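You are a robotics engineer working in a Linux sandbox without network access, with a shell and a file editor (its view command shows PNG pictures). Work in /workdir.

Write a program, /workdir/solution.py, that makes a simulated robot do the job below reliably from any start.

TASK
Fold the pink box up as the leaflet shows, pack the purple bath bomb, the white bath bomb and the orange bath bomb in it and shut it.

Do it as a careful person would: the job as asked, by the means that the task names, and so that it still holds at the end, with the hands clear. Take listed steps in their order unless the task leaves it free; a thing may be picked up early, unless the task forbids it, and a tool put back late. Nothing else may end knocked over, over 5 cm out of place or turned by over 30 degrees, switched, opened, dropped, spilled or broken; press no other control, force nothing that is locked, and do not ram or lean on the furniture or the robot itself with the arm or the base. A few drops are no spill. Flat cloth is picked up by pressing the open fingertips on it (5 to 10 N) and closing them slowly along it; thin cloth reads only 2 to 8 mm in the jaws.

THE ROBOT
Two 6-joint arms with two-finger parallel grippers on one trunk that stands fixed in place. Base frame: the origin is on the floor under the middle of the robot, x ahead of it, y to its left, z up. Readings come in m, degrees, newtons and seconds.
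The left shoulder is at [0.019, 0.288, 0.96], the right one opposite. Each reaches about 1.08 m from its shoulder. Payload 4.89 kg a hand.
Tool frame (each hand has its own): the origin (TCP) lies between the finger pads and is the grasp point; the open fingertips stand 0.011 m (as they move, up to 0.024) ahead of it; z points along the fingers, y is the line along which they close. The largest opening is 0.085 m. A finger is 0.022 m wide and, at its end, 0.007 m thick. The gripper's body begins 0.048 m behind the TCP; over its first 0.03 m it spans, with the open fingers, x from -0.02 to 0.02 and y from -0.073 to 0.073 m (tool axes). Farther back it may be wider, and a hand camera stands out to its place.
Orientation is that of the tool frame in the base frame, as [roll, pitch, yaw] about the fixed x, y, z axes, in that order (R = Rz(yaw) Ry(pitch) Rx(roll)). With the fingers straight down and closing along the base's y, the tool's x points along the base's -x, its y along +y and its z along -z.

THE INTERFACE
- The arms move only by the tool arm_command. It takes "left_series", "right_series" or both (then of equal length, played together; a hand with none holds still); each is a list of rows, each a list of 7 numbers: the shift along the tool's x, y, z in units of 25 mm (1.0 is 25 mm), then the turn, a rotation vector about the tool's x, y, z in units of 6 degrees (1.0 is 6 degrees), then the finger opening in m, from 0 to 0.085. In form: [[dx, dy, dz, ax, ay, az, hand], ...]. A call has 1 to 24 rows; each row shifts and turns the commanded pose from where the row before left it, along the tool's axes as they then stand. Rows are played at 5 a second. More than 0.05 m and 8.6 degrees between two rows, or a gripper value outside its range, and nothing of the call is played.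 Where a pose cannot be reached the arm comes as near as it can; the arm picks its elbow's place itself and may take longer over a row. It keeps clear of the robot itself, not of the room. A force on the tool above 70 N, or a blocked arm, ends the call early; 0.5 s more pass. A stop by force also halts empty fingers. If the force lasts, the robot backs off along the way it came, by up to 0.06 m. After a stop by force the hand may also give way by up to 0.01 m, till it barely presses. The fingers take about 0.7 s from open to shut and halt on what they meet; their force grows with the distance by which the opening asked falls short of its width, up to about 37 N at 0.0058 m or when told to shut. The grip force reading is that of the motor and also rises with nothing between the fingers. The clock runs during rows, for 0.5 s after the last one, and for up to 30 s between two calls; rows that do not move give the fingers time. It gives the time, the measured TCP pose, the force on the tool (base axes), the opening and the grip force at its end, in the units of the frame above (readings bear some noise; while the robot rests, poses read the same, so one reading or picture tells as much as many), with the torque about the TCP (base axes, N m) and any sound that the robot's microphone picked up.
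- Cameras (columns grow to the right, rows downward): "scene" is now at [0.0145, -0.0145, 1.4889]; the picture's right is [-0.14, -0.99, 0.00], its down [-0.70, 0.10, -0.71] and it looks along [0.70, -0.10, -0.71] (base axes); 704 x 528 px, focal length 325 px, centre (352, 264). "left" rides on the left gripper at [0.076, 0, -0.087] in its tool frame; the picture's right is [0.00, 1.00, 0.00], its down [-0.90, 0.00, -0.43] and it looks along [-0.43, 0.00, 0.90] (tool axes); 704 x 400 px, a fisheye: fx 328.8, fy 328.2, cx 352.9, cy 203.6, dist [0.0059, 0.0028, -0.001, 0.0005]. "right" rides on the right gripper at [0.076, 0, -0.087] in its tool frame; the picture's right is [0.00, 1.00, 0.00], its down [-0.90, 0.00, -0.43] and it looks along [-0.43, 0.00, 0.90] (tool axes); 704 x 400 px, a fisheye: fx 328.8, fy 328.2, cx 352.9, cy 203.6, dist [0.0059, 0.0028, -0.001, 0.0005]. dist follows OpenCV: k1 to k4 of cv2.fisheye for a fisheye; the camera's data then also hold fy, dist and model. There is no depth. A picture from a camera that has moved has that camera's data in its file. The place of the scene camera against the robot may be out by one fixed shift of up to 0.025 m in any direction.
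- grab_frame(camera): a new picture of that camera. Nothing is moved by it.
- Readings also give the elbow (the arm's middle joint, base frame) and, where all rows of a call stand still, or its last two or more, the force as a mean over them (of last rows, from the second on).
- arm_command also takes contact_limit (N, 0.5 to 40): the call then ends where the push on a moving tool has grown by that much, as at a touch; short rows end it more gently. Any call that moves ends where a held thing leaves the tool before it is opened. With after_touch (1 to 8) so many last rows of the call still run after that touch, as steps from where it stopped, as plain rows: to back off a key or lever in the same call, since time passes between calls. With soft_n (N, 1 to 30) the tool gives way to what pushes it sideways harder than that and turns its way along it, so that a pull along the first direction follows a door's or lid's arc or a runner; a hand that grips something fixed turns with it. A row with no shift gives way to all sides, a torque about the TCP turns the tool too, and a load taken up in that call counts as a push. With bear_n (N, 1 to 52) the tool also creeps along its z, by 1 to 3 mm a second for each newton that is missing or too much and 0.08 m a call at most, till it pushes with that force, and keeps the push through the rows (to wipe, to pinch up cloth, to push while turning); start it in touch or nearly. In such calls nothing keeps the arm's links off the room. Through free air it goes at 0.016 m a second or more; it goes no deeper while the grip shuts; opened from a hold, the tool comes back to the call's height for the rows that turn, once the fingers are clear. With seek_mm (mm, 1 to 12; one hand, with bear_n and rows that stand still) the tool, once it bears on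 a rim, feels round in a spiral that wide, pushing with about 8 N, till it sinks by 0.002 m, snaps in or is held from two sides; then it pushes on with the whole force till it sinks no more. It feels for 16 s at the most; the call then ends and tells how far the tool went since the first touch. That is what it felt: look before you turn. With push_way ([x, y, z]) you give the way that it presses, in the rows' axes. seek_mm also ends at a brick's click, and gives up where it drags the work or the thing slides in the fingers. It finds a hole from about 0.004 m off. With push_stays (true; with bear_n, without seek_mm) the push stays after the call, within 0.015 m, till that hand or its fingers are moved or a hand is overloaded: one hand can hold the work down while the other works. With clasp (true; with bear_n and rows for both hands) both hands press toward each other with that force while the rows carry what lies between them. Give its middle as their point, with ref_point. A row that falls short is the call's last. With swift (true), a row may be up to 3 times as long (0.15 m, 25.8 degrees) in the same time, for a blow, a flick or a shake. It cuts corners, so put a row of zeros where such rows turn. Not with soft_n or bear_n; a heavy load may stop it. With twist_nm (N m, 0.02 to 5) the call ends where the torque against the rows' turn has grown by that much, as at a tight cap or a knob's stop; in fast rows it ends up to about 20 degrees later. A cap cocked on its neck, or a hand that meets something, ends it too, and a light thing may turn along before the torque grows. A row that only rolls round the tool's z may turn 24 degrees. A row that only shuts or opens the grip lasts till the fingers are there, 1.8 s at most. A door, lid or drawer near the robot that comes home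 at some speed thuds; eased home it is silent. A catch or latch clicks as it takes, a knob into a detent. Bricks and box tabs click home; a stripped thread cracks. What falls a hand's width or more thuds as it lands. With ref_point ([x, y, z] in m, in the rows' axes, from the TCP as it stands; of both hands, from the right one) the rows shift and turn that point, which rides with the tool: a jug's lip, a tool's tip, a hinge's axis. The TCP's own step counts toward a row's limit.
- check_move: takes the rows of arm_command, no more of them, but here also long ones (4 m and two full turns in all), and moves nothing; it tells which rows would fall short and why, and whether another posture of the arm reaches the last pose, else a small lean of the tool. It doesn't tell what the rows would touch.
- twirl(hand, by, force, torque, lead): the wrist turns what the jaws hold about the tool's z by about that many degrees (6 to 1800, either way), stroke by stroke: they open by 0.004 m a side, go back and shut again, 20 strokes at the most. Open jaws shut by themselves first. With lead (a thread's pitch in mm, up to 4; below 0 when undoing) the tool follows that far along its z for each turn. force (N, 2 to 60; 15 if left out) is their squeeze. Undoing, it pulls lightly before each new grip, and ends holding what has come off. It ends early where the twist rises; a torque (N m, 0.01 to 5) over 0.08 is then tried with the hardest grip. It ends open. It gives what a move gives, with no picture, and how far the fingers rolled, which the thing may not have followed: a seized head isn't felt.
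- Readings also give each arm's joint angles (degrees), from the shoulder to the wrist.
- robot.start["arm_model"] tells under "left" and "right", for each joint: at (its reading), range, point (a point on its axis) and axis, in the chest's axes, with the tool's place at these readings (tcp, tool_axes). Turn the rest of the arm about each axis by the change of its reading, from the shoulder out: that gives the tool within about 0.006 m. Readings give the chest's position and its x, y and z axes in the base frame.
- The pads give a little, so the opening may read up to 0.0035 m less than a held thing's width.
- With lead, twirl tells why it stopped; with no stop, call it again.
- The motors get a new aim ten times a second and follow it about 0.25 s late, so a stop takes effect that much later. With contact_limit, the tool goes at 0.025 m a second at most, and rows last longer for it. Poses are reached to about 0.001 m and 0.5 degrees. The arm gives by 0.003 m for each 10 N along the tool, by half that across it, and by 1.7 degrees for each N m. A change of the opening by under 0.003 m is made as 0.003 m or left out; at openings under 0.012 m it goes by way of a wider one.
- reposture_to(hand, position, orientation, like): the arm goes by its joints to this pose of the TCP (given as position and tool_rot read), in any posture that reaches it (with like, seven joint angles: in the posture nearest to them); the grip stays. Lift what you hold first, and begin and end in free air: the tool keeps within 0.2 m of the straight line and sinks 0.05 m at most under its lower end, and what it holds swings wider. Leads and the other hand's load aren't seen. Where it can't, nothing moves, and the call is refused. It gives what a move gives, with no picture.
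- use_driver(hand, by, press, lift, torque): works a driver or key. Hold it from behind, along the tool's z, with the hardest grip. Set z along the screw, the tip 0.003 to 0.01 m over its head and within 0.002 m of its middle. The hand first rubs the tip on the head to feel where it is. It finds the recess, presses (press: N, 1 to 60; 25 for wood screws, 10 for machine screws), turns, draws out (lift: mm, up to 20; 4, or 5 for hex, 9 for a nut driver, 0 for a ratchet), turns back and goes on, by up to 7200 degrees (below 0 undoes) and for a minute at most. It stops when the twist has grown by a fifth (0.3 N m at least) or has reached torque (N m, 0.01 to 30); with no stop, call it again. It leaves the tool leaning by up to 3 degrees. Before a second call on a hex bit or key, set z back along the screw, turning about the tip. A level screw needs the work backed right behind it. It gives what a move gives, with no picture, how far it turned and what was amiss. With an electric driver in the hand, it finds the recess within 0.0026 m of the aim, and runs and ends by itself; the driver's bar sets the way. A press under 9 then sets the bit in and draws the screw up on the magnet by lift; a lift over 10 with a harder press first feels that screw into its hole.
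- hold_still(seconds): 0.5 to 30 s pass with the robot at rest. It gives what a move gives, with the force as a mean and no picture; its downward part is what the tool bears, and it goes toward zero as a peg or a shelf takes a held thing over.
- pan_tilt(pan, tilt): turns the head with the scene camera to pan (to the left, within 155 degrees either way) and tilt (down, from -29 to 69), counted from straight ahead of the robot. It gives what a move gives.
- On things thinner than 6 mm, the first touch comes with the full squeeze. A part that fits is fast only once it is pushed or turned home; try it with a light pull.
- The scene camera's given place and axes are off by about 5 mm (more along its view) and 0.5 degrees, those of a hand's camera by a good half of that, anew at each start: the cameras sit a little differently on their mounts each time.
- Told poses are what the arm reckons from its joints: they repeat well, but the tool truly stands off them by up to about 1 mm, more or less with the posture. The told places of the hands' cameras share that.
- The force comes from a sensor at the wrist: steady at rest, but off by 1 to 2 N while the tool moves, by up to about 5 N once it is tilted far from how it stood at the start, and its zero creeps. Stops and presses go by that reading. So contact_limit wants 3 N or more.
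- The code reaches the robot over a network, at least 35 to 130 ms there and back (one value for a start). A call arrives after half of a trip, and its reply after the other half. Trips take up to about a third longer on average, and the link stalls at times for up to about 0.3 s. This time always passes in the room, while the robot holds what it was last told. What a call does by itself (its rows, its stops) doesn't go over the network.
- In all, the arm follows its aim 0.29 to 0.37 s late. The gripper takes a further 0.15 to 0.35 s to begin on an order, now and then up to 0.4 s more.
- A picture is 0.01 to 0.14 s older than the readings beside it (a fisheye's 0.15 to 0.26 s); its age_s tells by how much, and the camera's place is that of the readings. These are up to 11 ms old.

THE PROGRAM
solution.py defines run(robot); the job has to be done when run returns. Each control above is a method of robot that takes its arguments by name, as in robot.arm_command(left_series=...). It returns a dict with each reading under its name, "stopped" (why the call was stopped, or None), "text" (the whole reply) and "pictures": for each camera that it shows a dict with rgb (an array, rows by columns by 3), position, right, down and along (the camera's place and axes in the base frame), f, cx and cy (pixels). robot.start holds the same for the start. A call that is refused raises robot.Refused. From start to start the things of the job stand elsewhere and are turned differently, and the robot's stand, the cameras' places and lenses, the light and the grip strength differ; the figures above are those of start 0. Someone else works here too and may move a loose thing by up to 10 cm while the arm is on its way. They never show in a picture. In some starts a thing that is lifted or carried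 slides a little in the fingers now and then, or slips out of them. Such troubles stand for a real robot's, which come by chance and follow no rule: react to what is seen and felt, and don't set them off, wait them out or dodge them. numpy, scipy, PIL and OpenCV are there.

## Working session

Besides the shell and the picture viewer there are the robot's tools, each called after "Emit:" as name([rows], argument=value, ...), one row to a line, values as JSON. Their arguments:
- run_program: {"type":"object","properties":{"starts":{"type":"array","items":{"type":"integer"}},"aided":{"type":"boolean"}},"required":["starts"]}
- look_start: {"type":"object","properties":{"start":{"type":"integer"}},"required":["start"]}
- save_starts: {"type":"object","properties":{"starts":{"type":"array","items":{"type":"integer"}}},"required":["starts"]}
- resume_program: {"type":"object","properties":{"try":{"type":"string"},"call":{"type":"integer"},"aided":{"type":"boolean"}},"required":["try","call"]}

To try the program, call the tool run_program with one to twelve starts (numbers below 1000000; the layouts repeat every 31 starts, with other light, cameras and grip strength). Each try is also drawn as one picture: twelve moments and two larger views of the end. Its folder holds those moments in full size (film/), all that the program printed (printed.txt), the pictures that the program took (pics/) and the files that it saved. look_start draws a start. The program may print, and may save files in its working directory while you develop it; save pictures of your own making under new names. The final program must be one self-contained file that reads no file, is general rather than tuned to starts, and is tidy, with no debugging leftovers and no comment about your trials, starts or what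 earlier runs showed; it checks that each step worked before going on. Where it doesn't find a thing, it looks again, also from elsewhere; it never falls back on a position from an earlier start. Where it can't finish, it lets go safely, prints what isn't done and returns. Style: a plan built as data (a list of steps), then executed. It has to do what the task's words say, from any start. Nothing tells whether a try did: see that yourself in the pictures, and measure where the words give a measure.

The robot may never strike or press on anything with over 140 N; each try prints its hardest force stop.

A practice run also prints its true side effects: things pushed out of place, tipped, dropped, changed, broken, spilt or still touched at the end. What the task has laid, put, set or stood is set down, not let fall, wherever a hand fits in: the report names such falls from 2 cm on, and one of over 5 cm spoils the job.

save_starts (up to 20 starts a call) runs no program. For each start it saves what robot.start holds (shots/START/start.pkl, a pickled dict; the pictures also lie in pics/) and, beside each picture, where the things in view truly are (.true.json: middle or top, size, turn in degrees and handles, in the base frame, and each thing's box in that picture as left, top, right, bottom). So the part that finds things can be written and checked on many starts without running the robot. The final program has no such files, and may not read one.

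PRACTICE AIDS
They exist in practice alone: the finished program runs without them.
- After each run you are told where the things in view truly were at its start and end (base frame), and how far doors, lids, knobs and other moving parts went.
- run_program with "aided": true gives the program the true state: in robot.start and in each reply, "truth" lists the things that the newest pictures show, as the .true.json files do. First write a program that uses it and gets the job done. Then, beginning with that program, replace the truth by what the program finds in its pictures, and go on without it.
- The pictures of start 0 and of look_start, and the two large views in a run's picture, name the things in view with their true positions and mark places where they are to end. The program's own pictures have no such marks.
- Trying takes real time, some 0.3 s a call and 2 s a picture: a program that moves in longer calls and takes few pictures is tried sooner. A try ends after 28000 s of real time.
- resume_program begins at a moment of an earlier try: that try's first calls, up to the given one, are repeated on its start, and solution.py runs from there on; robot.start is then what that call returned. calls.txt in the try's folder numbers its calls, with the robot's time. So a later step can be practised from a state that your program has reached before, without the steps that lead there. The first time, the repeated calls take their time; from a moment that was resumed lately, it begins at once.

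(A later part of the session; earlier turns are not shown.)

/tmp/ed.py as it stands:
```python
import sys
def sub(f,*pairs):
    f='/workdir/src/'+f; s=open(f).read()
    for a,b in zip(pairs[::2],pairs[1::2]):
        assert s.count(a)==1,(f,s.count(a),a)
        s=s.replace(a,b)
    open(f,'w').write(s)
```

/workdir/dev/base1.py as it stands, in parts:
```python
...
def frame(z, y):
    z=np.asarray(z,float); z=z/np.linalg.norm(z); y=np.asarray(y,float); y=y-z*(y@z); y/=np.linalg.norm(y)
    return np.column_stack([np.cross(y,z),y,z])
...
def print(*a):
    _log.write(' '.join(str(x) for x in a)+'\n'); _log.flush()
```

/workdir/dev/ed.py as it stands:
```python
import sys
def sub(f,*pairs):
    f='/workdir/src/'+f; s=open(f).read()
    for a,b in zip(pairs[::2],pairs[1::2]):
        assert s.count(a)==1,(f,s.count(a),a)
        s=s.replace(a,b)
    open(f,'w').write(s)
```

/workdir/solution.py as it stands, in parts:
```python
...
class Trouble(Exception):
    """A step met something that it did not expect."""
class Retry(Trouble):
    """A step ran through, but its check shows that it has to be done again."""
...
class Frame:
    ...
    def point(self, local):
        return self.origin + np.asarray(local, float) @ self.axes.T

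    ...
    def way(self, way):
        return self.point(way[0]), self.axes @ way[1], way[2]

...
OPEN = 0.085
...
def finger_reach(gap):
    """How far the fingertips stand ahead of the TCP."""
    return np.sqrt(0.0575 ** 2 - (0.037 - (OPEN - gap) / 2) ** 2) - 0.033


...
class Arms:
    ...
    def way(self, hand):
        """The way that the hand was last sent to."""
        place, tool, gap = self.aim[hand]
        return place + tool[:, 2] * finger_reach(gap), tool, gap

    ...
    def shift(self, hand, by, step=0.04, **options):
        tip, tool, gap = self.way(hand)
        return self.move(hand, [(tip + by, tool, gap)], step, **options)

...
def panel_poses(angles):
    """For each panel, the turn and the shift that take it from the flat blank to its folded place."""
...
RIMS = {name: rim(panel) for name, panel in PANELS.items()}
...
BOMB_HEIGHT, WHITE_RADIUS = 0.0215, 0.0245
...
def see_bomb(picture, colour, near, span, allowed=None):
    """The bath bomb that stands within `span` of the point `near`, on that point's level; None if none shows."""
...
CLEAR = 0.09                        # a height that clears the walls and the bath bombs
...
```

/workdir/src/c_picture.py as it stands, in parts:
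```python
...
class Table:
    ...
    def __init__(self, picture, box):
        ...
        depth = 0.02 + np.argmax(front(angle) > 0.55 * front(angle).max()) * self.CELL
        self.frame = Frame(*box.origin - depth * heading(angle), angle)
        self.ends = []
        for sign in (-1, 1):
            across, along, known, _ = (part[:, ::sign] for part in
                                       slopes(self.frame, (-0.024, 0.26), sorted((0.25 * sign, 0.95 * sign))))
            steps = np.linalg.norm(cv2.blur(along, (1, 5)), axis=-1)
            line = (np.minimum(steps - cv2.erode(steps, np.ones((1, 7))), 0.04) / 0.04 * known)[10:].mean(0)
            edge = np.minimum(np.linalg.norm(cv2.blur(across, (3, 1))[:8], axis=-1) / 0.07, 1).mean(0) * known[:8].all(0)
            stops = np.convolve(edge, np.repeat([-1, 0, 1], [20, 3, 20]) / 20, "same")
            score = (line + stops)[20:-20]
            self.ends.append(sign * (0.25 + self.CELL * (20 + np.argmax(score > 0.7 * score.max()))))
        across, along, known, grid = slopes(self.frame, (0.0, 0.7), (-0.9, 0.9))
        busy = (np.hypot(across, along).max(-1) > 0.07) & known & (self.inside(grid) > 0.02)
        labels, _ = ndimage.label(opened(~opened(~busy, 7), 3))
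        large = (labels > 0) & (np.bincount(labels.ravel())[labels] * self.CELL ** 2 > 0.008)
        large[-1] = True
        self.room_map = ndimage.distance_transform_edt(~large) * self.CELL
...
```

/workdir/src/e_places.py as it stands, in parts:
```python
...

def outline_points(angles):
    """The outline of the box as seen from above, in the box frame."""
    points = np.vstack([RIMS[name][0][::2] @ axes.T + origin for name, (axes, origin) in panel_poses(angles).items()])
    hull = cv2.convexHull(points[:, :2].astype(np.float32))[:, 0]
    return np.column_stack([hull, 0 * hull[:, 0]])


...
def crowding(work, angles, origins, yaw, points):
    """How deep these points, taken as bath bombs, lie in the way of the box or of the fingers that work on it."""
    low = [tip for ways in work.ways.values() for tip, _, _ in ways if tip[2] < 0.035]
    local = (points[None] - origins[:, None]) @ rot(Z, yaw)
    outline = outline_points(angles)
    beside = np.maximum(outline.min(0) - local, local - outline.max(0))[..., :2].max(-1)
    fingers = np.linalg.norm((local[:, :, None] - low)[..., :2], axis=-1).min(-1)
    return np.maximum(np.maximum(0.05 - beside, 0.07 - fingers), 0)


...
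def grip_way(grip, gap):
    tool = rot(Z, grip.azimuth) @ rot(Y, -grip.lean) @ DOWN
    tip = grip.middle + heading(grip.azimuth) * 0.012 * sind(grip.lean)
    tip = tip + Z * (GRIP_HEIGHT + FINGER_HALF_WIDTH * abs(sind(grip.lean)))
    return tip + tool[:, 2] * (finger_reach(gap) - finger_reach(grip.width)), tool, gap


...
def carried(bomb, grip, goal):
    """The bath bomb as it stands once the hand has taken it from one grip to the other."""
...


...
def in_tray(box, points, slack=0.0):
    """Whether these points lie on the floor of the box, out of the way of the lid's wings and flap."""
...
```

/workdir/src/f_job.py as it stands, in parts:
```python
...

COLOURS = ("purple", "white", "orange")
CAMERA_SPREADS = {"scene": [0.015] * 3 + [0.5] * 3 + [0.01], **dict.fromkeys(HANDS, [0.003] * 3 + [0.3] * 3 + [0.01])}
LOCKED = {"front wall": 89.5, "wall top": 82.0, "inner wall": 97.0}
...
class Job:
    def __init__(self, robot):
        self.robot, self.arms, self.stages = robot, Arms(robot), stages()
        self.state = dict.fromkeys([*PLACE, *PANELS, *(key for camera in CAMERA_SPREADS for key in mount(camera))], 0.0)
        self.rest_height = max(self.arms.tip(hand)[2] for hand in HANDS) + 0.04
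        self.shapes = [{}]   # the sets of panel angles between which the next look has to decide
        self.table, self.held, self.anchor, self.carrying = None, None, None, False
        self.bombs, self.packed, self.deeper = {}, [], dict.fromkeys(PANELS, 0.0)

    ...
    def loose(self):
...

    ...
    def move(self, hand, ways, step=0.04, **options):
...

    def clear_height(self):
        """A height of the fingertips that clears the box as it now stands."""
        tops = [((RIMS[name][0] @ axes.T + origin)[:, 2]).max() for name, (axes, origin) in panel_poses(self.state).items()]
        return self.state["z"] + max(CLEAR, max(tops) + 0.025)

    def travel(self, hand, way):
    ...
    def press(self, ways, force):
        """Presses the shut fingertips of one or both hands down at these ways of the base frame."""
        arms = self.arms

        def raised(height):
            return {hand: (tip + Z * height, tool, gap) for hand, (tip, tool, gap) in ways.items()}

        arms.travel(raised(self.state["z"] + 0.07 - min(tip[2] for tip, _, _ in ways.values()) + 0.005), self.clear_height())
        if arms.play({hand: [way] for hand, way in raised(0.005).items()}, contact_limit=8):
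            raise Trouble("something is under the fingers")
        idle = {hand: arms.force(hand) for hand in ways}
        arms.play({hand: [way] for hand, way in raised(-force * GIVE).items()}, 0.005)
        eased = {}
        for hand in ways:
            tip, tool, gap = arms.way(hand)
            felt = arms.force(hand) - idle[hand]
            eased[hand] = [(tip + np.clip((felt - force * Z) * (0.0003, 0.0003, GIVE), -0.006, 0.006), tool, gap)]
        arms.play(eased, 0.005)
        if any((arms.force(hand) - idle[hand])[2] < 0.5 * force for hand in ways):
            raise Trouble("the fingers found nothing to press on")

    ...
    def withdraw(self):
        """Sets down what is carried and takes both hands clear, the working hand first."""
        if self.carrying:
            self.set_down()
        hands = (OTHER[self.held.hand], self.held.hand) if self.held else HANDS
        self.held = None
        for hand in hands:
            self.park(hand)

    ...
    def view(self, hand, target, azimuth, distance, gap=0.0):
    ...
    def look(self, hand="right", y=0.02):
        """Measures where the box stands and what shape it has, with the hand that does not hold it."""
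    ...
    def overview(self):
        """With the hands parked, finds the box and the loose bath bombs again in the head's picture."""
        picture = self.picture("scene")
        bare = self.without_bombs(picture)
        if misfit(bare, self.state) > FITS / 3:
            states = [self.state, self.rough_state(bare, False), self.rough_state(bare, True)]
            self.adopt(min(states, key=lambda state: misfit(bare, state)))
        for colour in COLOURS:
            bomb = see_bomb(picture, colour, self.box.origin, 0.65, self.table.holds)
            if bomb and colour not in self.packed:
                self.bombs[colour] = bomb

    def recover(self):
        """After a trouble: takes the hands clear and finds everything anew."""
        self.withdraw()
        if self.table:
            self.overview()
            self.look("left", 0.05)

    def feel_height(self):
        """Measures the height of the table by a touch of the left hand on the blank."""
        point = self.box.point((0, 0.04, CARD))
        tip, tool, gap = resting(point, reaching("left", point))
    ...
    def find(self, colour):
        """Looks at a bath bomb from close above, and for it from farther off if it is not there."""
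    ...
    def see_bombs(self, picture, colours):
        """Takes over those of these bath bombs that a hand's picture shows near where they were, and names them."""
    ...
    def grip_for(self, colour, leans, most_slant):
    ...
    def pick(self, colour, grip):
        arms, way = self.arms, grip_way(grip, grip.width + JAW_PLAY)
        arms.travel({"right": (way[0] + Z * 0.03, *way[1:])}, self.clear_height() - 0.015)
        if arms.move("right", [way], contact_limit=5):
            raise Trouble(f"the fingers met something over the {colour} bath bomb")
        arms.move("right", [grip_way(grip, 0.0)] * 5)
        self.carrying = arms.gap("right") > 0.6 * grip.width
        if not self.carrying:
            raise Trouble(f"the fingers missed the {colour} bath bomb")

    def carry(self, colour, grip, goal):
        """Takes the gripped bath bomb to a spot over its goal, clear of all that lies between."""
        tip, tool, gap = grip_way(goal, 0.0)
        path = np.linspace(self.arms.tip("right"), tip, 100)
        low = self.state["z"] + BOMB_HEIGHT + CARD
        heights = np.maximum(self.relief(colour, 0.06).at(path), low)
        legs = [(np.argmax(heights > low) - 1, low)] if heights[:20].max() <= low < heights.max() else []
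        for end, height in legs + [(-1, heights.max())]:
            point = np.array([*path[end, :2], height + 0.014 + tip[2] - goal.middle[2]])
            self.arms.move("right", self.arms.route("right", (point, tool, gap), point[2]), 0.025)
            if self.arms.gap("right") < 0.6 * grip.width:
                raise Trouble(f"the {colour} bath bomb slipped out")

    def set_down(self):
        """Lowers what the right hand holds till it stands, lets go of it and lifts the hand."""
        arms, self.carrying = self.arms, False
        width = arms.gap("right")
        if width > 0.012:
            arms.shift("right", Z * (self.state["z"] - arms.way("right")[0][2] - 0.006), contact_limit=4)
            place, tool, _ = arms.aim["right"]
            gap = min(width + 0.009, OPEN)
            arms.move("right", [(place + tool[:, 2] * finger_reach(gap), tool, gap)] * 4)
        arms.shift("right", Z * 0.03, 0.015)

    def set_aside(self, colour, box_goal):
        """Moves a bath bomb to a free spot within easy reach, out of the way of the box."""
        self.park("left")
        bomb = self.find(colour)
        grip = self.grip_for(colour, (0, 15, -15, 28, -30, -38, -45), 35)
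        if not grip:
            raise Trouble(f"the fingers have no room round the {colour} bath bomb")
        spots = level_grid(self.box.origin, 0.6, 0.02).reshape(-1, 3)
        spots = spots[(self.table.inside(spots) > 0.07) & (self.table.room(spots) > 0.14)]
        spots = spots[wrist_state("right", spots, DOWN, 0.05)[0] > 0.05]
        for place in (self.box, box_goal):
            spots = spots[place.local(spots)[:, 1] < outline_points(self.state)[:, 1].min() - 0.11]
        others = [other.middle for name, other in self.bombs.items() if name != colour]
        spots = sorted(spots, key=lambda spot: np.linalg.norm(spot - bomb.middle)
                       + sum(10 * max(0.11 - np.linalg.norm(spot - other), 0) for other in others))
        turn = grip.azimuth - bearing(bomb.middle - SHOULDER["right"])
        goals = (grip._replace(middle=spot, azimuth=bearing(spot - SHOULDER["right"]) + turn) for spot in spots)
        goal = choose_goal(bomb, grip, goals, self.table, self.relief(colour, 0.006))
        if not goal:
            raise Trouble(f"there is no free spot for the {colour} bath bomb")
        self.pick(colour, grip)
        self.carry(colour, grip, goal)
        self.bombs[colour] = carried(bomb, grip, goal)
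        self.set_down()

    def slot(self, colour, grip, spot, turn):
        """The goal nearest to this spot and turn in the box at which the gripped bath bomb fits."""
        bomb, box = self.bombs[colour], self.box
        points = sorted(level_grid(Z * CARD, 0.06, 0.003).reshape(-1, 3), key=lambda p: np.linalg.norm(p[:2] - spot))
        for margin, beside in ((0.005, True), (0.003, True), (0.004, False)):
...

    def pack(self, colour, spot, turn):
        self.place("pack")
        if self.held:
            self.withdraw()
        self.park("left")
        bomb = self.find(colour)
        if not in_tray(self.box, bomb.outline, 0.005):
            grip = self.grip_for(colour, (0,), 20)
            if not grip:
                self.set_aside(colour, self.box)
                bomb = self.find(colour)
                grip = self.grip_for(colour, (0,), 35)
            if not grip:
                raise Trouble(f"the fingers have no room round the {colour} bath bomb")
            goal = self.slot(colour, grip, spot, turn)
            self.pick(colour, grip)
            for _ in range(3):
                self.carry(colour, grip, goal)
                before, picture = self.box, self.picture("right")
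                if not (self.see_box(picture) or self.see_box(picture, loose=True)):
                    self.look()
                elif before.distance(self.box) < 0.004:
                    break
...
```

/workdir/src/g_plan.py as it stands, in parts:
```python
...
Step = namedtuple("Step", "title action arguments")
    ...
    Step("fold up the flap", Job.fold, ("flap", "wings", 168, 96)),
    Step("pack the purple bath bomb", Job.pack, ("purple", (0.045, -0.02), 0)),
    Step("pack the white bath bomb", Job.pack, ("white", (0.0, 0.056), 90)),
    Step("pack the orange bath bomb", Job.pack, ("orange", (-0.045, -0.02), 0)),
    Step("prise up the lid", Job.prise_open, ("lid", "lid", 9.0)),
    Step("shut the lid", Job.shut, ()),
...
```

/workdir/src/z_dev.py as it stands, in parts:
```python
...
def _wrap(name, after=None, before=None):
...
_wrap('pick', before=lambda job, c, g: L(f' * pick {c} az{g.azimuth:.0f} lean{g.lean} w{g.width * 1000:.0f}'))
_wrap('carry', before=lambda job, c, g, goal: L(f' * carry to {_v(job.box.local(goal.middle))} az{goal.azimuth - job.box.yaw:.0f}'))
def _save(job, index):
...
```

```bash
cd /workdir; rm -rf dev/src_059; cp -r src dev/src_059; cat > /tmp/e.py <<'E'
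exec(open('/workdir/dev/ed.py').read())
sub('f_job.py',
'''COLOURS = ("purple", "white", "orange")
''','''BERTHS = {"purple": ((0.045, -0.02), 0), "white": ((0.0, 0.056), 90), "orange": ((-0.045, -0.02), 0)}   # spot and turn
''',
'''        self.table, self.held, self.anchor, self.carrying = None, None, None, False
''','''        self.table, self.held, self.anchor, self.carrying = None, None, None, None
''',
'''        tops = [((RIMS[name][0] @ axes.T + origin)[:, 2]).max() for name, (axes, origin) in panel_poses(self.state).items()]
        return self.state["z"] + max(CLEAR, max(tops) + 0.025)
''','''        return self.state["z"] + max(CLEAR, rim_points(self.state)[:, 2].max() + 0.025)
''',
'''        arms.travel(raised(self.state["z"] + 0.07 - min(tip[2] for tip, _, _ in ways.values()) + 0.005), self.clear_height())
''','''        lowest = min(tip[2] for tip, _, _ in ways.values())
        arms.travel(raised(self.state["z"] + 0.075 - lowest), self.clear_height())
''',
'''        """Sets down what is carried and takes both hands clear, the working hand first."""
''','''        """Puts back what is carried and takes both hands clear, the working hand first."""
''',
'''        """With the hands parked, finds the box and the loose bath bombs again in the head's picture."""
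''','''        """With the hands parked, finds the box again in the head's picture. Names the loose bath bombs it shows."""
''',
'''        for colour in COLOURS:
            bomb = see_bomb(picture, colour, self.box.origin, 0.65, self.table.holds)
            if bomb and colour not in self.packed:
                self.bombs[colour] = bomb
''','''        return [colour for colour in BERTHS if colour not in self.packed and self.search(picture, colour)]

    def search(self, picture, colour):
        """Looks for a bath bomb all over the table. Tells whether the picture shows it."""
        bomb = see_bomb(picture, colour, self.box.origin, 0.65, self.table.holds)
        if bomb:
            self.bombs[colour] = bomb
        return bool(bomb)
''',
'''            self.overview()
            if colour not in self.bombs:
                picture = self.view("right", self.box.point((0.05, -0.15 - 0.08 * attempt, 0)), self.box.yaw, 0.4)
                bomb = see_bomb(picture, colour, self.box.origin, 0.65, self.table.holds)
                self.bombs.update({colour: bomb} if bomb else {})
''','''            if colour not in self.overview():
                target = self.box.point((0.02, -0.03 - 0.1 * attempt, 0))
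                self.search(self.view("right", target, self.box.yaw, 0.36), colour)
''',
'''        self.carrying = arms.gap("right") > 0.6 * grip.width
        if not self.carrying:
            raise Trouble(f"the fingers missed the {colour} bath bomb")

    def carry(self, colour, grip, goal):
        """Takes the gripped bath bomb to a spot over its goal, clear of all that lies between."""
        tip, tool, gap = grip_way(goal, 0.0)
''','''        self.carrying = colour, grip
        if not self.gripping():
            raise Trouble(f"the fingers missed the {colour} bath bomb")

    def gripping(self):
        return self.arms.gap("right") > 0.6 * self.carrying[1].width

    def carry(self, goal):
        """Takes the gripped bath bomb to a spot over its goal, clear of all that lies between."""
        colour, (tip, tool, gap) = self.carrying[0], grip_way(goal, 0.0)
''',
'''            if self.arms.gap("right") < 0.6 * grip.width:
''','''            if not self.gripping():
''',
'''    def set_down(self):
        """Lowers what the right hand holds till it stands, lets go of it and lifts the hand."""
        arms, self.carrying = self.arms, False
        width = arms.gap("right")
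        if width > 0.012:
            arms.shift("right", Z * (self.state["z"] - arms.way("right")[0][2] - 0.006), contact_limit=4)
            place, tool, _ = arms.aim["right"]
            gap = min(width + 0.009, OPEN)
            arms.move("right", [(place + tool[:, 2] * finger_reach(gap), tool, gap)] * 4)
        arms.shift("right", Z * 0.03, 0.015)
''','''    def touch_down(self):
        """Lowers the gripped bath bomb till it meets something. Tells whether that is the table or the box's floor."""
        self.arms.shift("right", Z * (self.state["z"] - self.arms.way("right")[0][2] - 0.006), contact_limit=4)
        return self.arms.tip("right")[2] < self.state["z"] + BOMB_HEIGHT

    def set_down(self, goal=None):
        """Stands the gripped bath bomb at the goal under it or, failing that, where it came from. Lets go of it."""
        arms, (colour, grip) = self.arms, self.carrying
        if self.gripping():
            if not (goal and self.touch_down()):
                goal = grip
                self.carry(goal)
                self.touch_down()
            self.bombs[colour] = carried(self.bombs[colour], grip, goal)
            (place, tool, _), gap = arms.aim["right"], min(max(arms.gap("right"), grip.width - 0.005) + 0.009, OPEN)
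            arms.move("right", [(place + tool[:, 2] * finger_reach(gap), tool, gap)] * 4)
        self.carrying = None
        arms.shift("right", Z * 0.03, 0.015)
''',
'''        self.carry(colour, grip, goal)
        self.bombs[colour] = carried(bomb, grip, goal)
        self.set_down()

    def slot(self, colour, grip, spot, turn):
        """The goal nearest to this spot and turn in the box at which the gripped bath bomb fits."""
        bomb, box = self.bombs[colour], self.box
''','''        self.carry(goal)
        self.set_down(goal)

    def berth(self, colour, grip):
        """The goal nearest to the spot and turn meant for it at which the gripped bath bomb fits into the box."""
        bomb, box, (spot, turn) = self.bombs[colour], self.box, BERTHS[colour]
''',
'''    def pack(self, colour, spot, turn):
''','''    def lies_in_box(self, colour):
        return in_tray(self.box, self.bombs[colour].outline, 0.005)

    def pack(self, colour):
''',
'''        bomb = self.find(colour)
        if not in_tray(self.box, bomb.outline, 0.005):
''','''        self.find(colour)
        if not self.lies_in_box(colour):
''',
'''                bomb = self.find(colour)
                grip = self.grip_for(colour, (0,), 35)
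''','''                self.find(colour)
                grip = self.grip_for(colour, (0,), 35)
''',
'''self.slot(colour, grip, spot, turn)''','''self.berth(colour, grip)''',
'''                self.carry(colour, grip, goal)
                before''','''                self.carry(goal)
                before''',
'''            self.bombs[colour] = carried(bomb, grip, goal)
            self.set_down()
            self.see_bombs(self.look(), self.packed)
            if not in_tray(self.box, self.bombs[colour].outline, 0.005):
                raise Retry(f"the {colour} bath bomb does not lie in the box")
        self.packed.append(colour)
''','''            self.set_down(goal)
            self.see_bombs(self.look(), self.packed)
            if not self.lies_in_box(colour):
                raise Retry(f"the {colour} bath bomb does not lie in the box")
        self.packed.append(colour)

    def check_packing(self):
        """Looks into the box once more and packs again what does not lie in it."""
        self.see_bombs(self.look(), self.packed)
        self.packed = [colour for colour in self.packed if self.lies_in_box(colour)]
        for colour in self.loose():
            self.pack(colour)
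''')
sub('g_plan.py','''    Step("pack the purple bath bomb", Job.pack, ("purple", (0.045, -0.02), 0)),
    Step("pack the white bath bomb", Job.pack, ("white", (0.0, 0.056), 90)),
    Step("pack the orange bath bomb", Job.pack, ("orange", (-0.045, -0.02), 0)),
''','''    *(Step(f"pack the {colour} bath bomb", Job.pack, (colour,)) for colour in BERTHS),
    Step("make sure that all three lie in the box", Job.check_packing, ()),
''')
sub('e_places.py','''def outline_points(angles):
    """The outline of the box as seen from above, in the box frame."""
    points = np.vstack([RIMS[name][0][::2] @ axes.T + origin for name, (axes, origin) in panel_poses(angles).items()])
    hull = cv2.convexHull(points[:, :2].astype(np.float32))[:, 0]
    return np.column_stack([hull, 0 * hull[:, 0]])
''','''def rim_points(angles):
    """Points along the edges of all panels, in the box frame."""
    return np.vstack([RIMS[name][0] @ axes.T + origin for name, (axes, origin) in panel_poses(angles).items()])
''','outline = outline_points(angles)','outline = rim_points(angles)')
sub('f_job.py','outline_points(self.state)','rim_points(self.state)')
sub('z_dev.py','''_wrap('carry', before=lambda job, c, g, goal:''','''_wrap('carry', before=lambda job, goal:''')
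E
python3 /tmp/e.py; ./build final; awk 'length>120{print FILENAME": "FNR": "length}' src/[a-y]_*.py; python3 -m pyflakes solution.py 2>&1 | head; grep -n "COLOURS" src/*.py dev/*.py | head
```

```text
1745 lines 88431 bytes
src/c_picture.py: 397: 121
python3.13: No module named pyflakes
```

```bash
cd /workdir; cat > /tmp/e.py <<'E'
exec(open('/workdir/dev/ed.py').read())
sub('f_job.py',
'''        self.carrying = colour, grip
        if not self.gripping():
            raise Trouble(f"the fingers missed the {colour} bath bomb")

    def gripping(self):
        return self.arms.gap("right") > 0.6 * self.carrying[1].width
''','''        if arms.gap("right") < 0.7 * grip.width:
            arms.move("right", [way] * 4)
            raise Trouble(f"the fingers missed the {colour} bath bomb")
        self.carrying = colour, grip

    def gripping(self):
        return self.arms.gap("right") > 0.012
''')
sub('c_picture.py','''            edge = np.minimum(np.linalg.norm(cv2.blur(across, (3, 1))[:8], axis=-1) / 0.07, 1).mean(0) * known[:8].all(0)
''','''            rises = np.linalg.norm(cv2.blur(across, (3, 1))[:8], axis=-1)
            edge = np.minimum(rises / 0.07, 1).mean(0) * known[:8].all(0)
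''')
E
python3 /tmp/e.py; ./build final; python3 - <<'E'
import ast,re,collections
src=open('/workdir/solution.py').read(); t=ast.parse(src)
names=set()
for n in ast.walk(t):
    if isinstance(n,(ast.FunctionDef,ast.ClassDef)): names.add(n.name)
for n in t.body:
    if isinstance(n,ast.Assign):
        for x in ast.walk(n.targets[0]):
            if isinstance(x,ast.Name): names.add(x.id)
for k in sorted(names):
    if len(re.findall(r'\b'+k+r'\b',src))<2: print('unused',k)
for f in ast.walk(t):
    if isinstance(f,ast.FunctionDef):
        st={x.id for x in ast.walk(f) if isinstance(x,ast.Name) and isinstance(x.ctx,ast.Store)}|{a.arg for a in f.args.args}
        ld={x.id for x in ast.walk(f) if isinstance(x,ast.Name) and isinstance(x.ctx,ast.Load)}
        u=st-ld-{'_','self'}
        if u: print(f.name,u)
E
./build
```

```text
1747 lines 88493 bytes
unused run
1889 lines 97448 bytes
```

Emit:
run_program(starts=[53,54,55,56,57,58,59,60,61,69,81,62], aided=true)

```text
start 53: the program crashed; ended at 655 s after 262 calls; force stops 0; side effects: none; picture: runs/062_start53/film.png
truly, at the start (base frame, m): pink box middle [0.741, 0.023, 0.741], turned 0.0 degrees; purple bath bomb middle [0.734, -0.231, 0.75], turned -66.0 degrees; pink box inside top [0.741, 0.025, 0.743], turned 0.0 degrees; white bath bomb middle [0.978, -0.03, 0.751], turned -106.0 degrees; orange bath bomb middle [0.89, -0.25, 0.75], turned -140.0 degrees; pink box left back ear middle [0.633, 0.134, 0.741], turned to 0.0 degrees (shut 90.0, open 0.0); pink box left side middle [0.634, 0.023, 0.741], turned to -0.0 degrees (shut 90.0, open 0.0); pink box left lid wing middle [0.643, 0.245, 0.741], turned to 0.0 degrees (shut 90.0, open 0.0); pink box back wall middle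 [0.74, 0.136, 0.741], turned to -0.0 degrees (shut 90.0, open 0.0); pink box lid middle [0.74, 0.243, 0.741], turned to 0.0 degrees (shut 90.0, open 0.0); pink box left front ear middle [0.635, -0.09, 0.741], turned to -0.0 degrees (shut 90.0, open 0.0); pink box right back ear middle [0.847, 0.136, 0.741], turned to 0.0 degrees (shut 90.0, open 0.0); pink box inner wall middle [0.743, -0.146, 0.741], turned to -0.0 degrees (shut 90.0, open 0.0); pink box lid flap middle [0.739, 0.345, 0.741], turned to 0.0 degrees (shut 90.0, open 0.0); pink box front wall middle [0.742, -0.089, 0.741], turned to -0.0 degrees (shut 90.0, open 0.0); pink box right lid wing middle [0.836, 0.247, 0.741], turned to 0.0 degrees (shut 90.0, open 0.0)
truly, at the end (base frame, m): pink box inside top [0.733, 0.038, 0.743], turned 2.0 degrees; pink box left back ear middle [0.677, 0.118, 0.767], turned to 89.7 degrees (shut 90.0, open 0.0); pink box back wall middle [0.73, 0.123, 0.767], turned to 90.1 degrees (shut 90.0, open 0.0); pink box left lid wing middle [0.655, 0.036, 0.769], turned to 87.9 degrees (shut 90.0, open 0.0); pink box left side middle [0.651, 0.034, 0.767], turned to 89.5 degrees (shut 90.0, open 0.0); pink box wall top middle [0.736, -0.047, 0.793], turned to 82.1 degrees (shut 90.0, open 0.0); pink box lid middle [0.733, 0.041, 0.789], turned to 92.4 degrees (shut 90.0, open 0.0)
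truly, parts that move: pink box left back ear turns from 90 (shut) to 0 (open) degrees: 0 at the start, -37.9 to 152 on the way, 89.7 at the end; pink box left side turns from 90 (shut) to 0 (open) degrees: -0 at the start, -0 to 149.1 on the way, 89.5 at the end; pink box left lid wing turns from 90 (shut) to 0 (open) degrees: 0 at the start, 0 to 101.4 on the way, 87.9 at the end; pink box back wall turns from 90 (shut) to 0 (open) degrees: -0 at the start, -0.2 to 90.5 on the way, 90.1 at the end; pink box lid turns from 90 (shut) to 0 (open) degrees: 0 at the start, -0.4 to 92.4 on the way, 92.4 at the end; pink box left front ear turns from 90 (shut) to 0 (open) degrees: -0 at the start, -37.9 to 155.5 on the way, 89.6 at the end; pink box right back ear turns from 90 (shut) to 0 (open) degrees: 0 at the start, -27.1 to 147.8 on the way, 89.7 at the end; pink box inner wall turns from 90 (shut) to 0 (open) degrees: -0 at the start, -0 to 134.8 on the way, 97 at the end
The box is folded, packed and shut.
Traceback (most recent call last):
  File "solution.py", line 1889, in run
    pickle.dump(dict(pics=DEV['pics'], saves=DEV.get('saves'), model=spy.start.get('arm_model')), open('dev.pkl', 'wb'))
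    ~~~~~~~~~~~^^^^^^^^^^^^^^^^^^^^^^^^^^^^^^^^^^^^^^^^^^^^^^^^^^^^^^^^^^^^^^^^^^^^^^^^^^^^^^^^^^^^^^^^^^^^^^^^^^^^^^^^^
_pickle.PicklingError: Can't pickle <class '<run_path>.Grip'>: import of module '<run_path>' failed

start 54: the program crashed; ended at 745 s after 293 calls; force stops 0; side effects: none; picture: runs/062_start54/film.png
truly, at the start (base frame, m): pink box middle [0.771, 0.245, 0.741], turned 8.0 degrees; purple bath bomb middle [0.777, -0.151, 0.75], turned 62.0 degrees; pink box inside top [0.77, 0.247, 0.743], turned 8.0 degrees; white bath bomb middle [0.728, -0.015, 0.751], turned 150.0 degrees; orange bath bomb middle [0.841, -0.035, 0.75], turned -72.0 degrees; pink box left lid wing middle [0.644, 0.452, 0.741], turned to 0.0 degrees (shut 90.0, open 0.0); pink box left back ear middle [0.649, 0.341, 0.741], turned to 0.0 degrees (shut 90.0, open 0.0); pink box lid middle [0.741, 0.462, 0.741], turned to 0.0 degrees (shut 90.0, open 0.0); pink box back wall middle [0.755, 0.356, 0.741], turned to -0.0 degrees (shut 90.0, open 0.0); pink box lid flap middle [0.727, 0.564, 0.741], turned to 0.0 degrees (shut 90.0, open 0.0); pink box left side middle [0.664, 0.23, 0.741], turned to -0.0 degrees (shut 90.0, open 0.0); pink box right lid wing middle [0.836, 0.479, 0.741], turned to 0.0 degrees (shut 90.0, open 0.0); pink box right back ear middle [0.861, 0.37, 0.741], turned to 0.0 degrees (shut 90.0, open 0.0); pink box right side middle [0.877, 0.26, 0.741], turned to -0.0 degrees (shut 90.0, open 0.0); pink box left front ear middle [0.68, 0.119, 0.741], turned to -0.0 degrees (shut 90.0, open 0.0); pink box front wall middle [0.786, 0.134, 0.741], turned to -0.0 degrees (shut 90.0, open 0.0)
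truly, at the end (base frame, m): pink box inside top [0.749, 0.085, 0.743], turned 4.0 degrees; pink box left back ear middle [0.69, 0.163, 0.767], turned to 89.9 degrees (shut 90.0, open 0.0); pink box back wall middle [0.743, 0.17, 0.767], turned to 90.4 degrees (shut 90.0, open 0.0)
truly, parts that move: pink box left lid wing turns from 90 (shut) to 0 (open) degrees: 0 at the start, 0 to 102.2 on the way, 87.9 at the end; pink box left back ear turns from 90 (shut) to 0 (open) degrees: 0 at the start, -34.7 to 151.6 on the way, 89.9 at the end; pink box lid turns from 90 (shut) to 0 (open) degrees: 0 at the start, -0.4 to 92.1 on the way, 92.1 at the end; pink box back wall turns from 90 (shut) to 0 (open) degrees: -0 at the start, -0.3 to 90.5 on the way, 90.4 at the end; pink box lid flap turns from 90 (shut) to 0 (open) degrees: 0 at the start, 0 to 166 on the way, 99.2 at the end; pink box left side turns from 90 (shut) to 0 (open) degrees: -0 at the start, -0 to 148.3 on the way, 89.5 at the end; pink box right lid wing turns from 90 (shut) to 0 (open) degrees: 0 at the start, 0 to 155.9 on the way, 92.9 at the end; pink box right back ear turns from 90 (shut) to 0 (open) degrees: 0 at the start, -27.9 to 150.2 on the way, 87 at the end
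The box is folded, packed and shut.
Traceback (most recent call last):
  File "solution.py", line 1889, in run
    pickle.dump(dict(pics=DEV['pics'], saves=DEV.get('saves'), model=spy.start.get('arm_model')), open('dev.pkl', 'wb'))
    ~~~~~~~~~~~^^^^^^^^^^^^^^^^^^^^^^^^^^^^^^^^^^^^^^^^^^^^^^^^^^^^^^^^^^^^^^^^^^^^^^^^^^^^^^^^^^^^^^^^^^^^^^^^^^^^^^^^^
_pickle.PicklingError: Can't pickle <class '<run_path>.Grip'>: import of module '<run_path>' failed

start 55: the program crashed; ended at 660 s after 263 calls; force stops 0; side effects: none; picture: runs/062_start55/film.png
truly, at the start (base frame, m): pink box middle [0.817, 0.117, 0.741], turned 14.0 degrees; purple bath bomb middle [0.767, -0.193, 0.75], turned 148.0 degrees; pink box inside top [0.817, 0.119, 0.743], turned 14.0 degrees; white bath bomb middle [0.867, -0.189, 0.751], turned 2.0 degrees; orange bath bomb middle [0.962, -0.205, 0.75], turned -37.0 degrees; pink box left lid wing middle [0.669, 0.31, 0.741], turned to 0.0 degrees (shut 90.0, open 0.0); pink box left back ear middle [0.686, 0.2, 0.741], turned to 0.0 degrees (shut 90.0, open 0.0); pink box lid middle [0.763, 0.33, 0.741], turned to 0.0 degrees (shut 90.0, open 0.0); pink box back wall middle [0.79, 0.226, 0.741], turned to -0.0 degrees (shut 90.0, open 0.0); pink box left side middle [0.713, 0.091, 0.741], turned to -0.0 degrees (shut 90.0, open 0.0); pink box lid flap middle [0.738, 0.429, 0.741], turned to 0.0 degrees (shut 90.0, open 0.0); pink box right lid wing middle [0.856, 0.357, 0.741], turned to 0.0 degrees (shut 90.0, open 0.0); pink box right back ear middle [0.893, 0.252, 0.741], turned to 0.0 degrees (shut 90.0, open 0.0); pink box right side middle [0.921, 0.144, 0.741], turned to -0.0 degrees (shut 90.0, open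 0.0); pink box left front ear middle [0.741, -0.018, 0.741], turned to -0.0 degrees (shut 90.0, open 0.0); pink box front wall middle [0.844, 0.009, 0.741], turned to -0.0 degrees (shut 90.0, open 0.0)
truly, at the end (base frame, m): pink box inside top [0.73, 0.081, 0.743], turned 4.0 degrees; pink box left back ear middle [0.671, 0.159, 0.767], turned to 89.9 degrees (shut 90.0, open 0.0); pink box back wall middle [0.724, 0.166, 0.767], turned to 90.4 degrees (shut 90.0, open 0.0); pink box left lid wing middle [0.653, 0.076, 0.769], turned to 87.9 degrees (shut 90.0, open 0.0); pink box left side middle [0.649, 0.074, 0.767], turned to 89.5 degrees (shut 90.0, open 0.0); pink box lid middle [0.73, 0.084, 0.789], turned to 92.1 degrees (shut 90.0, open 0.0)
truly, parts that move: pink box left lid wing turns from 90 (shut) to 0 (open) degrees: 0 at the start, 0 to 104.7 on the way, 87.9 at the end; pink box left back ear turns from 90 (shut) to 0 (open) degrees: 0 at the start, -43.3 to 151.2 on the way, 89.9 at the end; pink box lid turns from 90 (shut) to 0 (open) degrees: 0 at the start, -0.4 to 92.1 on the way, 92.1 at the end; pink box back wall turns from 90 (shut) to 0 (open) degrees: -0 at the start, -0.3 to 90.5 on the way, 90.4 at the end; pink box left side turns from 90 (shut) to 0 (open) degrees: -0 at the start, -0 to 150.4 on the way, 89.5 at the end; pink box lid flap turns from 90 (shut) to 0 (open) degrees: 0 at the start, 0 to 164.8 on the way, 98.5 at the end; pink box right lid wing turns from 90 (shut) to 0 (open) degrees: 0 at the start, 0 to 154.4 on the way, 91.9 at the end; pink box right back ear turns from 90 (shut) to 0 (open) degrees: 0 at the start, -27.4 to 151.8 on the way, 89.9 at the end
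The box is folded, packed and shut.
Traceback (most recent call last):
  File "solution.py", line 1889, in run
    pickle.dump(dict(pics=DEV['pics'], saves=DEV.get('saves'), model=spy.start.get('arm_model')), open('dev.pkl', 'wb'))
    ~~~~~~~~~~~^^^^^^^^^^^^^^^^^^^^^^^^^^^^^^^^^^^^^^^^^^^^^^^^^^^^^^^^^^^^^^^^^^^^^^^^^^^^^^^^^^^^^^^^^^^^^^^^^^^^^^^^^
_pickle.PicklingError: Can't pickle <class '<run_path>.Grip'>: import of module '<run_path>' failed

start 56: the program crashed; ended at 656 s after 260 calls; force stops 0; side effects: none; picture: runs/062_start56/film.png
truly, at the start (base frame, m): pink box middle [0.778, 0.199, 0.741], turned -59.0 degrees; purple bath bomb middle [0.873, -0.043, 0.75], turned -126.0 degrees; pink box inside top [0.779, 0.2, 0.743], turned -59.0 degrees; white bath bomb middle [0.545, -0.11, 0.751], turned -154.0 degrees; orange bath bomb middle [0.817, -0.143, 0.75], turned 80.0 degrees; pink box left front ear middle [0.627, 0.233, 0.741], turned to -0.0 degrees (shut 90.0, open 0.0); pink box left side middle [0.723, 0.291, 0.741], turned to -0.0 degrees (shut 90.0, open 0.0); pink box wall top middle [0.657, 0.127, 0.741], turned to -0.0 degrees (shut 90.0, open 0.0); pink box front wall middle [0.682, 0.142, 0.741], turned to -0.0 degrees (shut 90.0, open 0.0); pink box inner wall middle [0.632, 0.112, 0.741], turned to -0.0 degrees (shut 90.0, open 0.0); pink box left back ear middle [0.819, 0.348, 0.741], turned to 0.0 degrees (shut 90.0, open 0.0); pink box right front ear middle [0.736, 0.049, 0.741], turned to -0.0 degrees (shut 90.0, open 0.0); pink box back wall middle [0.874, 0.257, 0.741], turned to -0.0 degrees (shut 90.0, open 0.0); pink box right side middle [0.833, 0.107, 0.741], turned to -0.0 degrees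 (shut 90.0, open 0.0); pink box left lid wing middle [0.92, 0.396, 0.741], turned to 0.0 degrees (shut 90.0, open 0.0); pink box right back ear middle [0.929, 0.164, 0.741], turned to 0.0 degrees (shut 90.0, open 0.0)
truly, at the end (base frame, m): pink box inside top [0.625, 0.035, 0.743], turned -36.0 degrees; pink box left back ear middle [0.63, 0.132, 0.767], turned to 89.9 degrees (shut 90.0, open 0.0); pink box left lid wing middle [0.563, 0.081, 0.769], turned to 87.9 degrees (shut 90.0, open 0.0); pink box left side middle [0.558, 0.081, 0.767], turned to 89.5 degrees (shut 90.0, open 0.0); pink box back wall middle [0.675, 0.104, 0.767], turned to 90.4 degrees (shut 90.0, open 0.0); pink box wall top middle [0.576, -0.034, 0.793], turned to 81.4 degrees (shut 90.0, open 0.0); pink box lid middle [0.627, 0.037, 0.789], turned to 92.1 degrees (shut 90.0, open 0.0); pink box front wall middle [0.574, -0.037, 0.767], turned to 89.5 degrees (shut 90.0, open 0.0); pink box inner wall middle [0.578, -0.031, 0.768], turned to 97.7 degrees (shut 90.0, open 0.0); pink box lid flap middle [0.582, -0.025, 0.765], turned to 98.5 degrees (shut 90.0, open 0.0)
truly, parts that move: pink box left front ear turns from 90 (shut) to 0 (open) degrees: -0 at the start, -42.1 to 156.7 on the way, 89.6 at the end; pink box left side turns from 90 (shut) to 0 (open) degrees: -0 at the start, -0 to 150.1 on the way, 89.5 at the end; pink box wall top turns from 90 (shut) to 0 (open) degrees: -0 at the start, -0.4 to 82.2 on the way, 81.4 at the end; pink box front wall turns from 90 (shut) to 0 (open) degrees: -0 at the start, -0.8 to 90.6 on the way, 89.5 at the end; pink box inner wall turns from 90 (shut) to 0 (open) degrees: -0 at the start, -0 to 134.5 on the way, 97.7 at the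 end; pink box left back ear turns from 90 (shut) to 0 (open) degrees: 0 at the start, -42 to 150.5 on the way, 89.9 at the end; pink box right front ear turns from 90 (shut) to 0 (open) degrees: -0 at the start, -27.9 to 160.3 on the way, 89.6 at the end; pink box back wall turns from 90 (shut) to 0 (open) degrees: -0 at the start, -2.8 to 90.4 on the way, 90.4 at the end
The box is folded, packed and shut.
Traceback (most recent call last):
  File "solution.py", line 1889, in run
    pickle.dump(dict(pics=DEV['pics'], saves=DEV.get('saves'), model=spy.start.get('arm_model')), open('dev.pkl', 'wb'))
    ~~~~~~~~~~~^^^^^^^^^^^^^^^^^^^^^^^^^^^^^^^^^^^^^^^^^^^^^^^^^^^^^^^^^^^^^^^^^^^^^^^^^^^^^^^^^^^^^^^^^^^^^^^^^^^^^^^^^
_pickle.PicklingError: Can't pickle <class '<run_path>.Grip'>: import of module '<run_path>' failed

start 57: the program crashed; ended at 676 s after 272 calls; force stops 0; side effects: none; picture: runs/062_start57/film.png
truly, at the start (base frame, m): pink box middle [0.792, 0.108, 0.741], turned -33.0 degrees; purple bath bomb middle [0.758, -0.129, 0.75], turned -92.0 degrees; pink box inside top [0.793, 0.109, 0.743], turned -33.0 degrees; white bath bomb middle [0.751, -0.245, 0.751], turned -128.0 degrees; orange bath bomb middle [1.007, -0.088, 0.75], turned 78.0 degrees; pink box left side middle [0.702, 0.166, 0.741], turned to -0.0 degrees (shut 90.0, open 0.0); pink box left back ear middle [0.763, 0.26, 0.741], turned to 0.0 degrees (shut 90.0, open 0.0); pink box left front ear middle [0.641, 0.072, 0.741], turned to -0.0 degrees (shut 90.0, open 0.0); pink box back wall middle [0.853, 0.202, 0.741], turned to -0.0 degrees (shut 90.0, open 0.0); pink box front wall middle [0.731, 0.014, 0.741], turned to -0.0 degrees (shut 90.0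, open 0.0); pink box left lid wing middle [0.832, 0.348, 0.741], turned to 0.0 degrees (shut 90.0, open 0.0); pink box wall top middle [0.716, -0.011, 0.741], turned to -0.0 degrees (shut 90.0, open 0.0); pink box inner wall middle [0.7, -0.034, 0.741], turned to -0.0 degrees (shut 90.0, open 0.0); pink box lid middle [0.911, 0.292, 0.741], turned to 0.0 degrees (shut 90.0, open 0.0); pink box right side middle [0.882, 0.05, 0.741], turned to -0.0 degrees (shut 90.0, open 0.0); pink box right back ear middle [0.943, 0.144, 0.741], turned to 0.0 degrees (shut 90.0, open 0.0)
truly, at the end (base frame, m): pink box inside top [0.716, 0.122, 0.743], turned -9.0 degrees; pink box left back ear middle [0.677, 0.212, 0.767], turned to 89.9 degrees (shut 90.0, open 0.0); pink box back wall middle [0.73, 0.206, 0.767], turned to 90.4 degrees (shut 90.0, open 0.0); pink box left lid wing middle [0.64, 0.136, 0.769], turned to 87.9 degrees (shut 90.0, open 0.0); pink box left side middle [0.635, 0.134, 0.767], turned to 89.5 degrees (shut 90.0, open 0.0); pink box lid middle [0.717, 0.125, 0.789], turned to 92.1 degrees (shut 90.0, open 0.0)
truly, parts that move: pink box left side turns from 90 (shut) to 0 (open) degrees: -0 at the start, -0 to 147.4 on the way, 89.5 at the end; pink box left back ear turns from 90 (shut) to 0 (open) degrees: 0 at the start, -30.3 to 151.1 on the way, 89.9 at the end; pink box left front ear turns from 90 (shut) to 0 (open) degrees: -0 at the start, -30.3 to 155.4 on the way, 89.6 at the end; pink box back wall turns from 90 (shut) to 0 (open) degrees: -0 at the start, -0.2 to 90.5 on the way, 90.4 at the end; pink box front wall turns from 90 (shut) to 0 (open) degrees: -0 at the start, -0.7 to 90.6 on the way, 89.5 at the end; pink box left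 lid wing turns from 90 (shut) to 0 (open) degrees: 0 at the start, -0.1 to 100.2 on the way, 87.9 at the end; pink box wall top turns from 90 (shut) to 0 (open) degrees: -0 at the start, -0.3 to 82.4 on the way, 81.2 at the end; pink box inner wall turns from 90 (shut) to 0 (open) degrees: -0 at the start, -0 to 134.2 on the way, 97.9 at the end
The box is folded, packed and shut.
Traceback (most recent call last):
  File "solution.py", line 1889, in run
    pickle.dump(dict(pics=DEV['pics'], saves=DEV.get('saves'), model=spy.start.get('arm_model')), open('dev.pkl', 'wb'))
    ~~~~~~~~~~~^^^^^^^^^^^^^^^^^^^^^^^^^^^^^^^^^^^^^^^^^^^^^^^^^^^^^^^^^^^^^^^^^^^^^^^^^^^^^^^^^^^^^^^^^^^^^^^^^^^^^^^^^
_pickle.PicklingError: Can't pickle <class '<run_path>.Grip'>: import of module '<run_path>' failed

start 58: the program crashed; ended at 864 s after 357 calls; force stops 0; side effects: none; picture: runs/062_start58/film.png
truly, at the start (base frame, m): pink box middle [0.85, 0.187, 0.741], turned -7.0 degrees; purple bath bomb middle [0.747, -0.164, 0.75], turned 111.0 degrees; pink box inside top [0.851, 0.189, 0.743], turned -7.0 degrees; white bath bomb middle [0.838, -0.109, 0.751], turned -85.0 degrees; orange bath bomb middle [0.888, -0.204, 0.75], turned -48.0 degrees; pink box left side middle [0.744, 0.2, 0.741], turned to -0.0 degrees (shut 90.0, open 0.0); pink box left back ear middle [0.758, 0.311, 0.741], turned to 0.0 degrees (shut 90.0, open 0.0); pink box left front ear middle [0.73, 0.088, 0.741], turned to -0.0 degrees (shut 90.0, open 0.0); pink box left lid wing middle [0.781, 0.42, 0.741], turned to 0.0 degrees (shut 90.0, open 0.0); pink box back wall middle [0.864, 0.298, 0.741], turned to -0.0 degrees (shut 90.0, open 0.0); pink box lid middle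 [0.877, 0.405, 0.741], turned to 0.0 degrees (shut 90.0, open 0.0); pink box front wall middle [0.837, 0.076, 0.741], turned to -0.0 degrees (shut 90.0, open 0.0); pink box wall top middle [0.833, 0.047, 0.741], turned to -0.0 degrees (shut 90.0, open 0.0); pink box inner wall middle [0.83, 0.019, 0.741], turned to -0.0 degrees (shut 90.0, open 0.0); pink box right back ear middle [0.97, 0.285, 0.741], turned to 0.0 degrees (shut 90.0, open 0.0); pink box right side middle [0.957, 0.174, 0.741], turned to -0.0 degrees (shut 90.0, open 0.0)
truly, at the end (base frame, m): pink box middle [0.725, 0.116, 0.741], turned 0.0 degrees; purple bath bomb middle [0.763, 0.116, 0.753], turned 62.0 degrees; pink box inside top [0.725, 0.118, 0.743], turned 0.0 degrees; white bath bomb middle [0.792, -0.272, 0.751], turned -96.0 degrees; orange bath bomb middle [0.888, -0.204, 0.75], turned -48.0 degrees; pink box left lid wing middle [0.635, 0.339, 0.756], turned to 47.0 degrees (shut 90.0, open 0.0); pink box lid flap middle [0.726, 0.413, 0.762], turned to 99.8 degrees (shut 90.0, open 0.0); pink box left back ear middle [0.673, 0.2, 0.767], turned to 88.5 degrees (shut 90.0, open 0.0); pink box lid middle [0.726, 0.335, 0.742], turned to -0.0 degrees (shut 90.0, open 0.0); pink box back wall middle [0.726, 0.228, 0.742], turned to 0.0 degrees (shut 90.0, open 0.0); pink box right lid wing middle [0.802, 0.339, 0.761], turned to 92.6 degrees (shut 90.0, open 0.0); pink box left side middle [0.644, 0.116, 0.767], turned to 90.3 degrees (shut 90.0, open 0.0); pink box right back ear middle [0.778, 0.2, 0.767], turned to 88.1 degrees (shut 90.0, open 0.0)
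truly, parts that move: pink box left side turns from 90 (shut) to 0 (open) degrees: -0 at the start, -0 to 150.2 on the way, 90.3 at the end; pink box left back ear turns from 90 (shut) to 0 (open) degrees: 0 at the start, -42.4 to 153.3 on the way, 88.5 at the end; pink box left front ear turns from 90 (shut) to 0 (open) degrees: -0 at the start, -42.5 to 155.8 on the way, 89.6 at the end; pink box left lid wing turns from 90 (shut) to 0 (open) degrees: 0 at the start, 0 to 95.5 on the way, 47 at the end; pink box back wall turns from 90 (shut) to 0 (open) degrees: -0 at the start, -0.2 to 0.4 on the way, 0 at the end; pink box lid turns from 90 (shut) to 0 (open) degrees: 0 at the start, -0.4 to 0.2 on the way, -0 at the end; pink box front wall turns from 90 (shut) to 0 (open) degrees: -0 at the start, -0.7 to 90.6 on the way, 89.5 at the end; pink box wall top turns from 90 (shut) to 0 (open) degrees: -0 at the start, -0.3 to 84.5 on the way, 83.1 at the end
Stopped: the box does not stay in its place. Not done: pack the white bath bomb, pack the orange bath bomb, make sure that all three lie in the box, prise up the lid, shut the lid.
Traceback (most recent call last):
  File "solution.py", line 1889, in run
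    pickle.dump(dict(pics=DEV['pics'], saves=DEV.get('saves'), model=spy.start.get('arm_model')), open('dev.pkl', 'wb'))
    ~~~~~~~~~~~^^^^^^^^^^^^^^^^^^^^^^^^^^^^^^^^^^^^^^^^^^^^^^^^^^^^^^^^^^^^^^^^^^^^^^^^^^^^^^^^^^^^^^^^^^^^^^^^^^^^^^^^^
_pickle.PicklingError: Can't pickle <class '<run_path>.Grip'>: import of module '<run_path>' failed

start 59: the program crashed; ended at 864 s after 364 calls; force stops 0; side effects: none; picture: runs/062_start59/film.png
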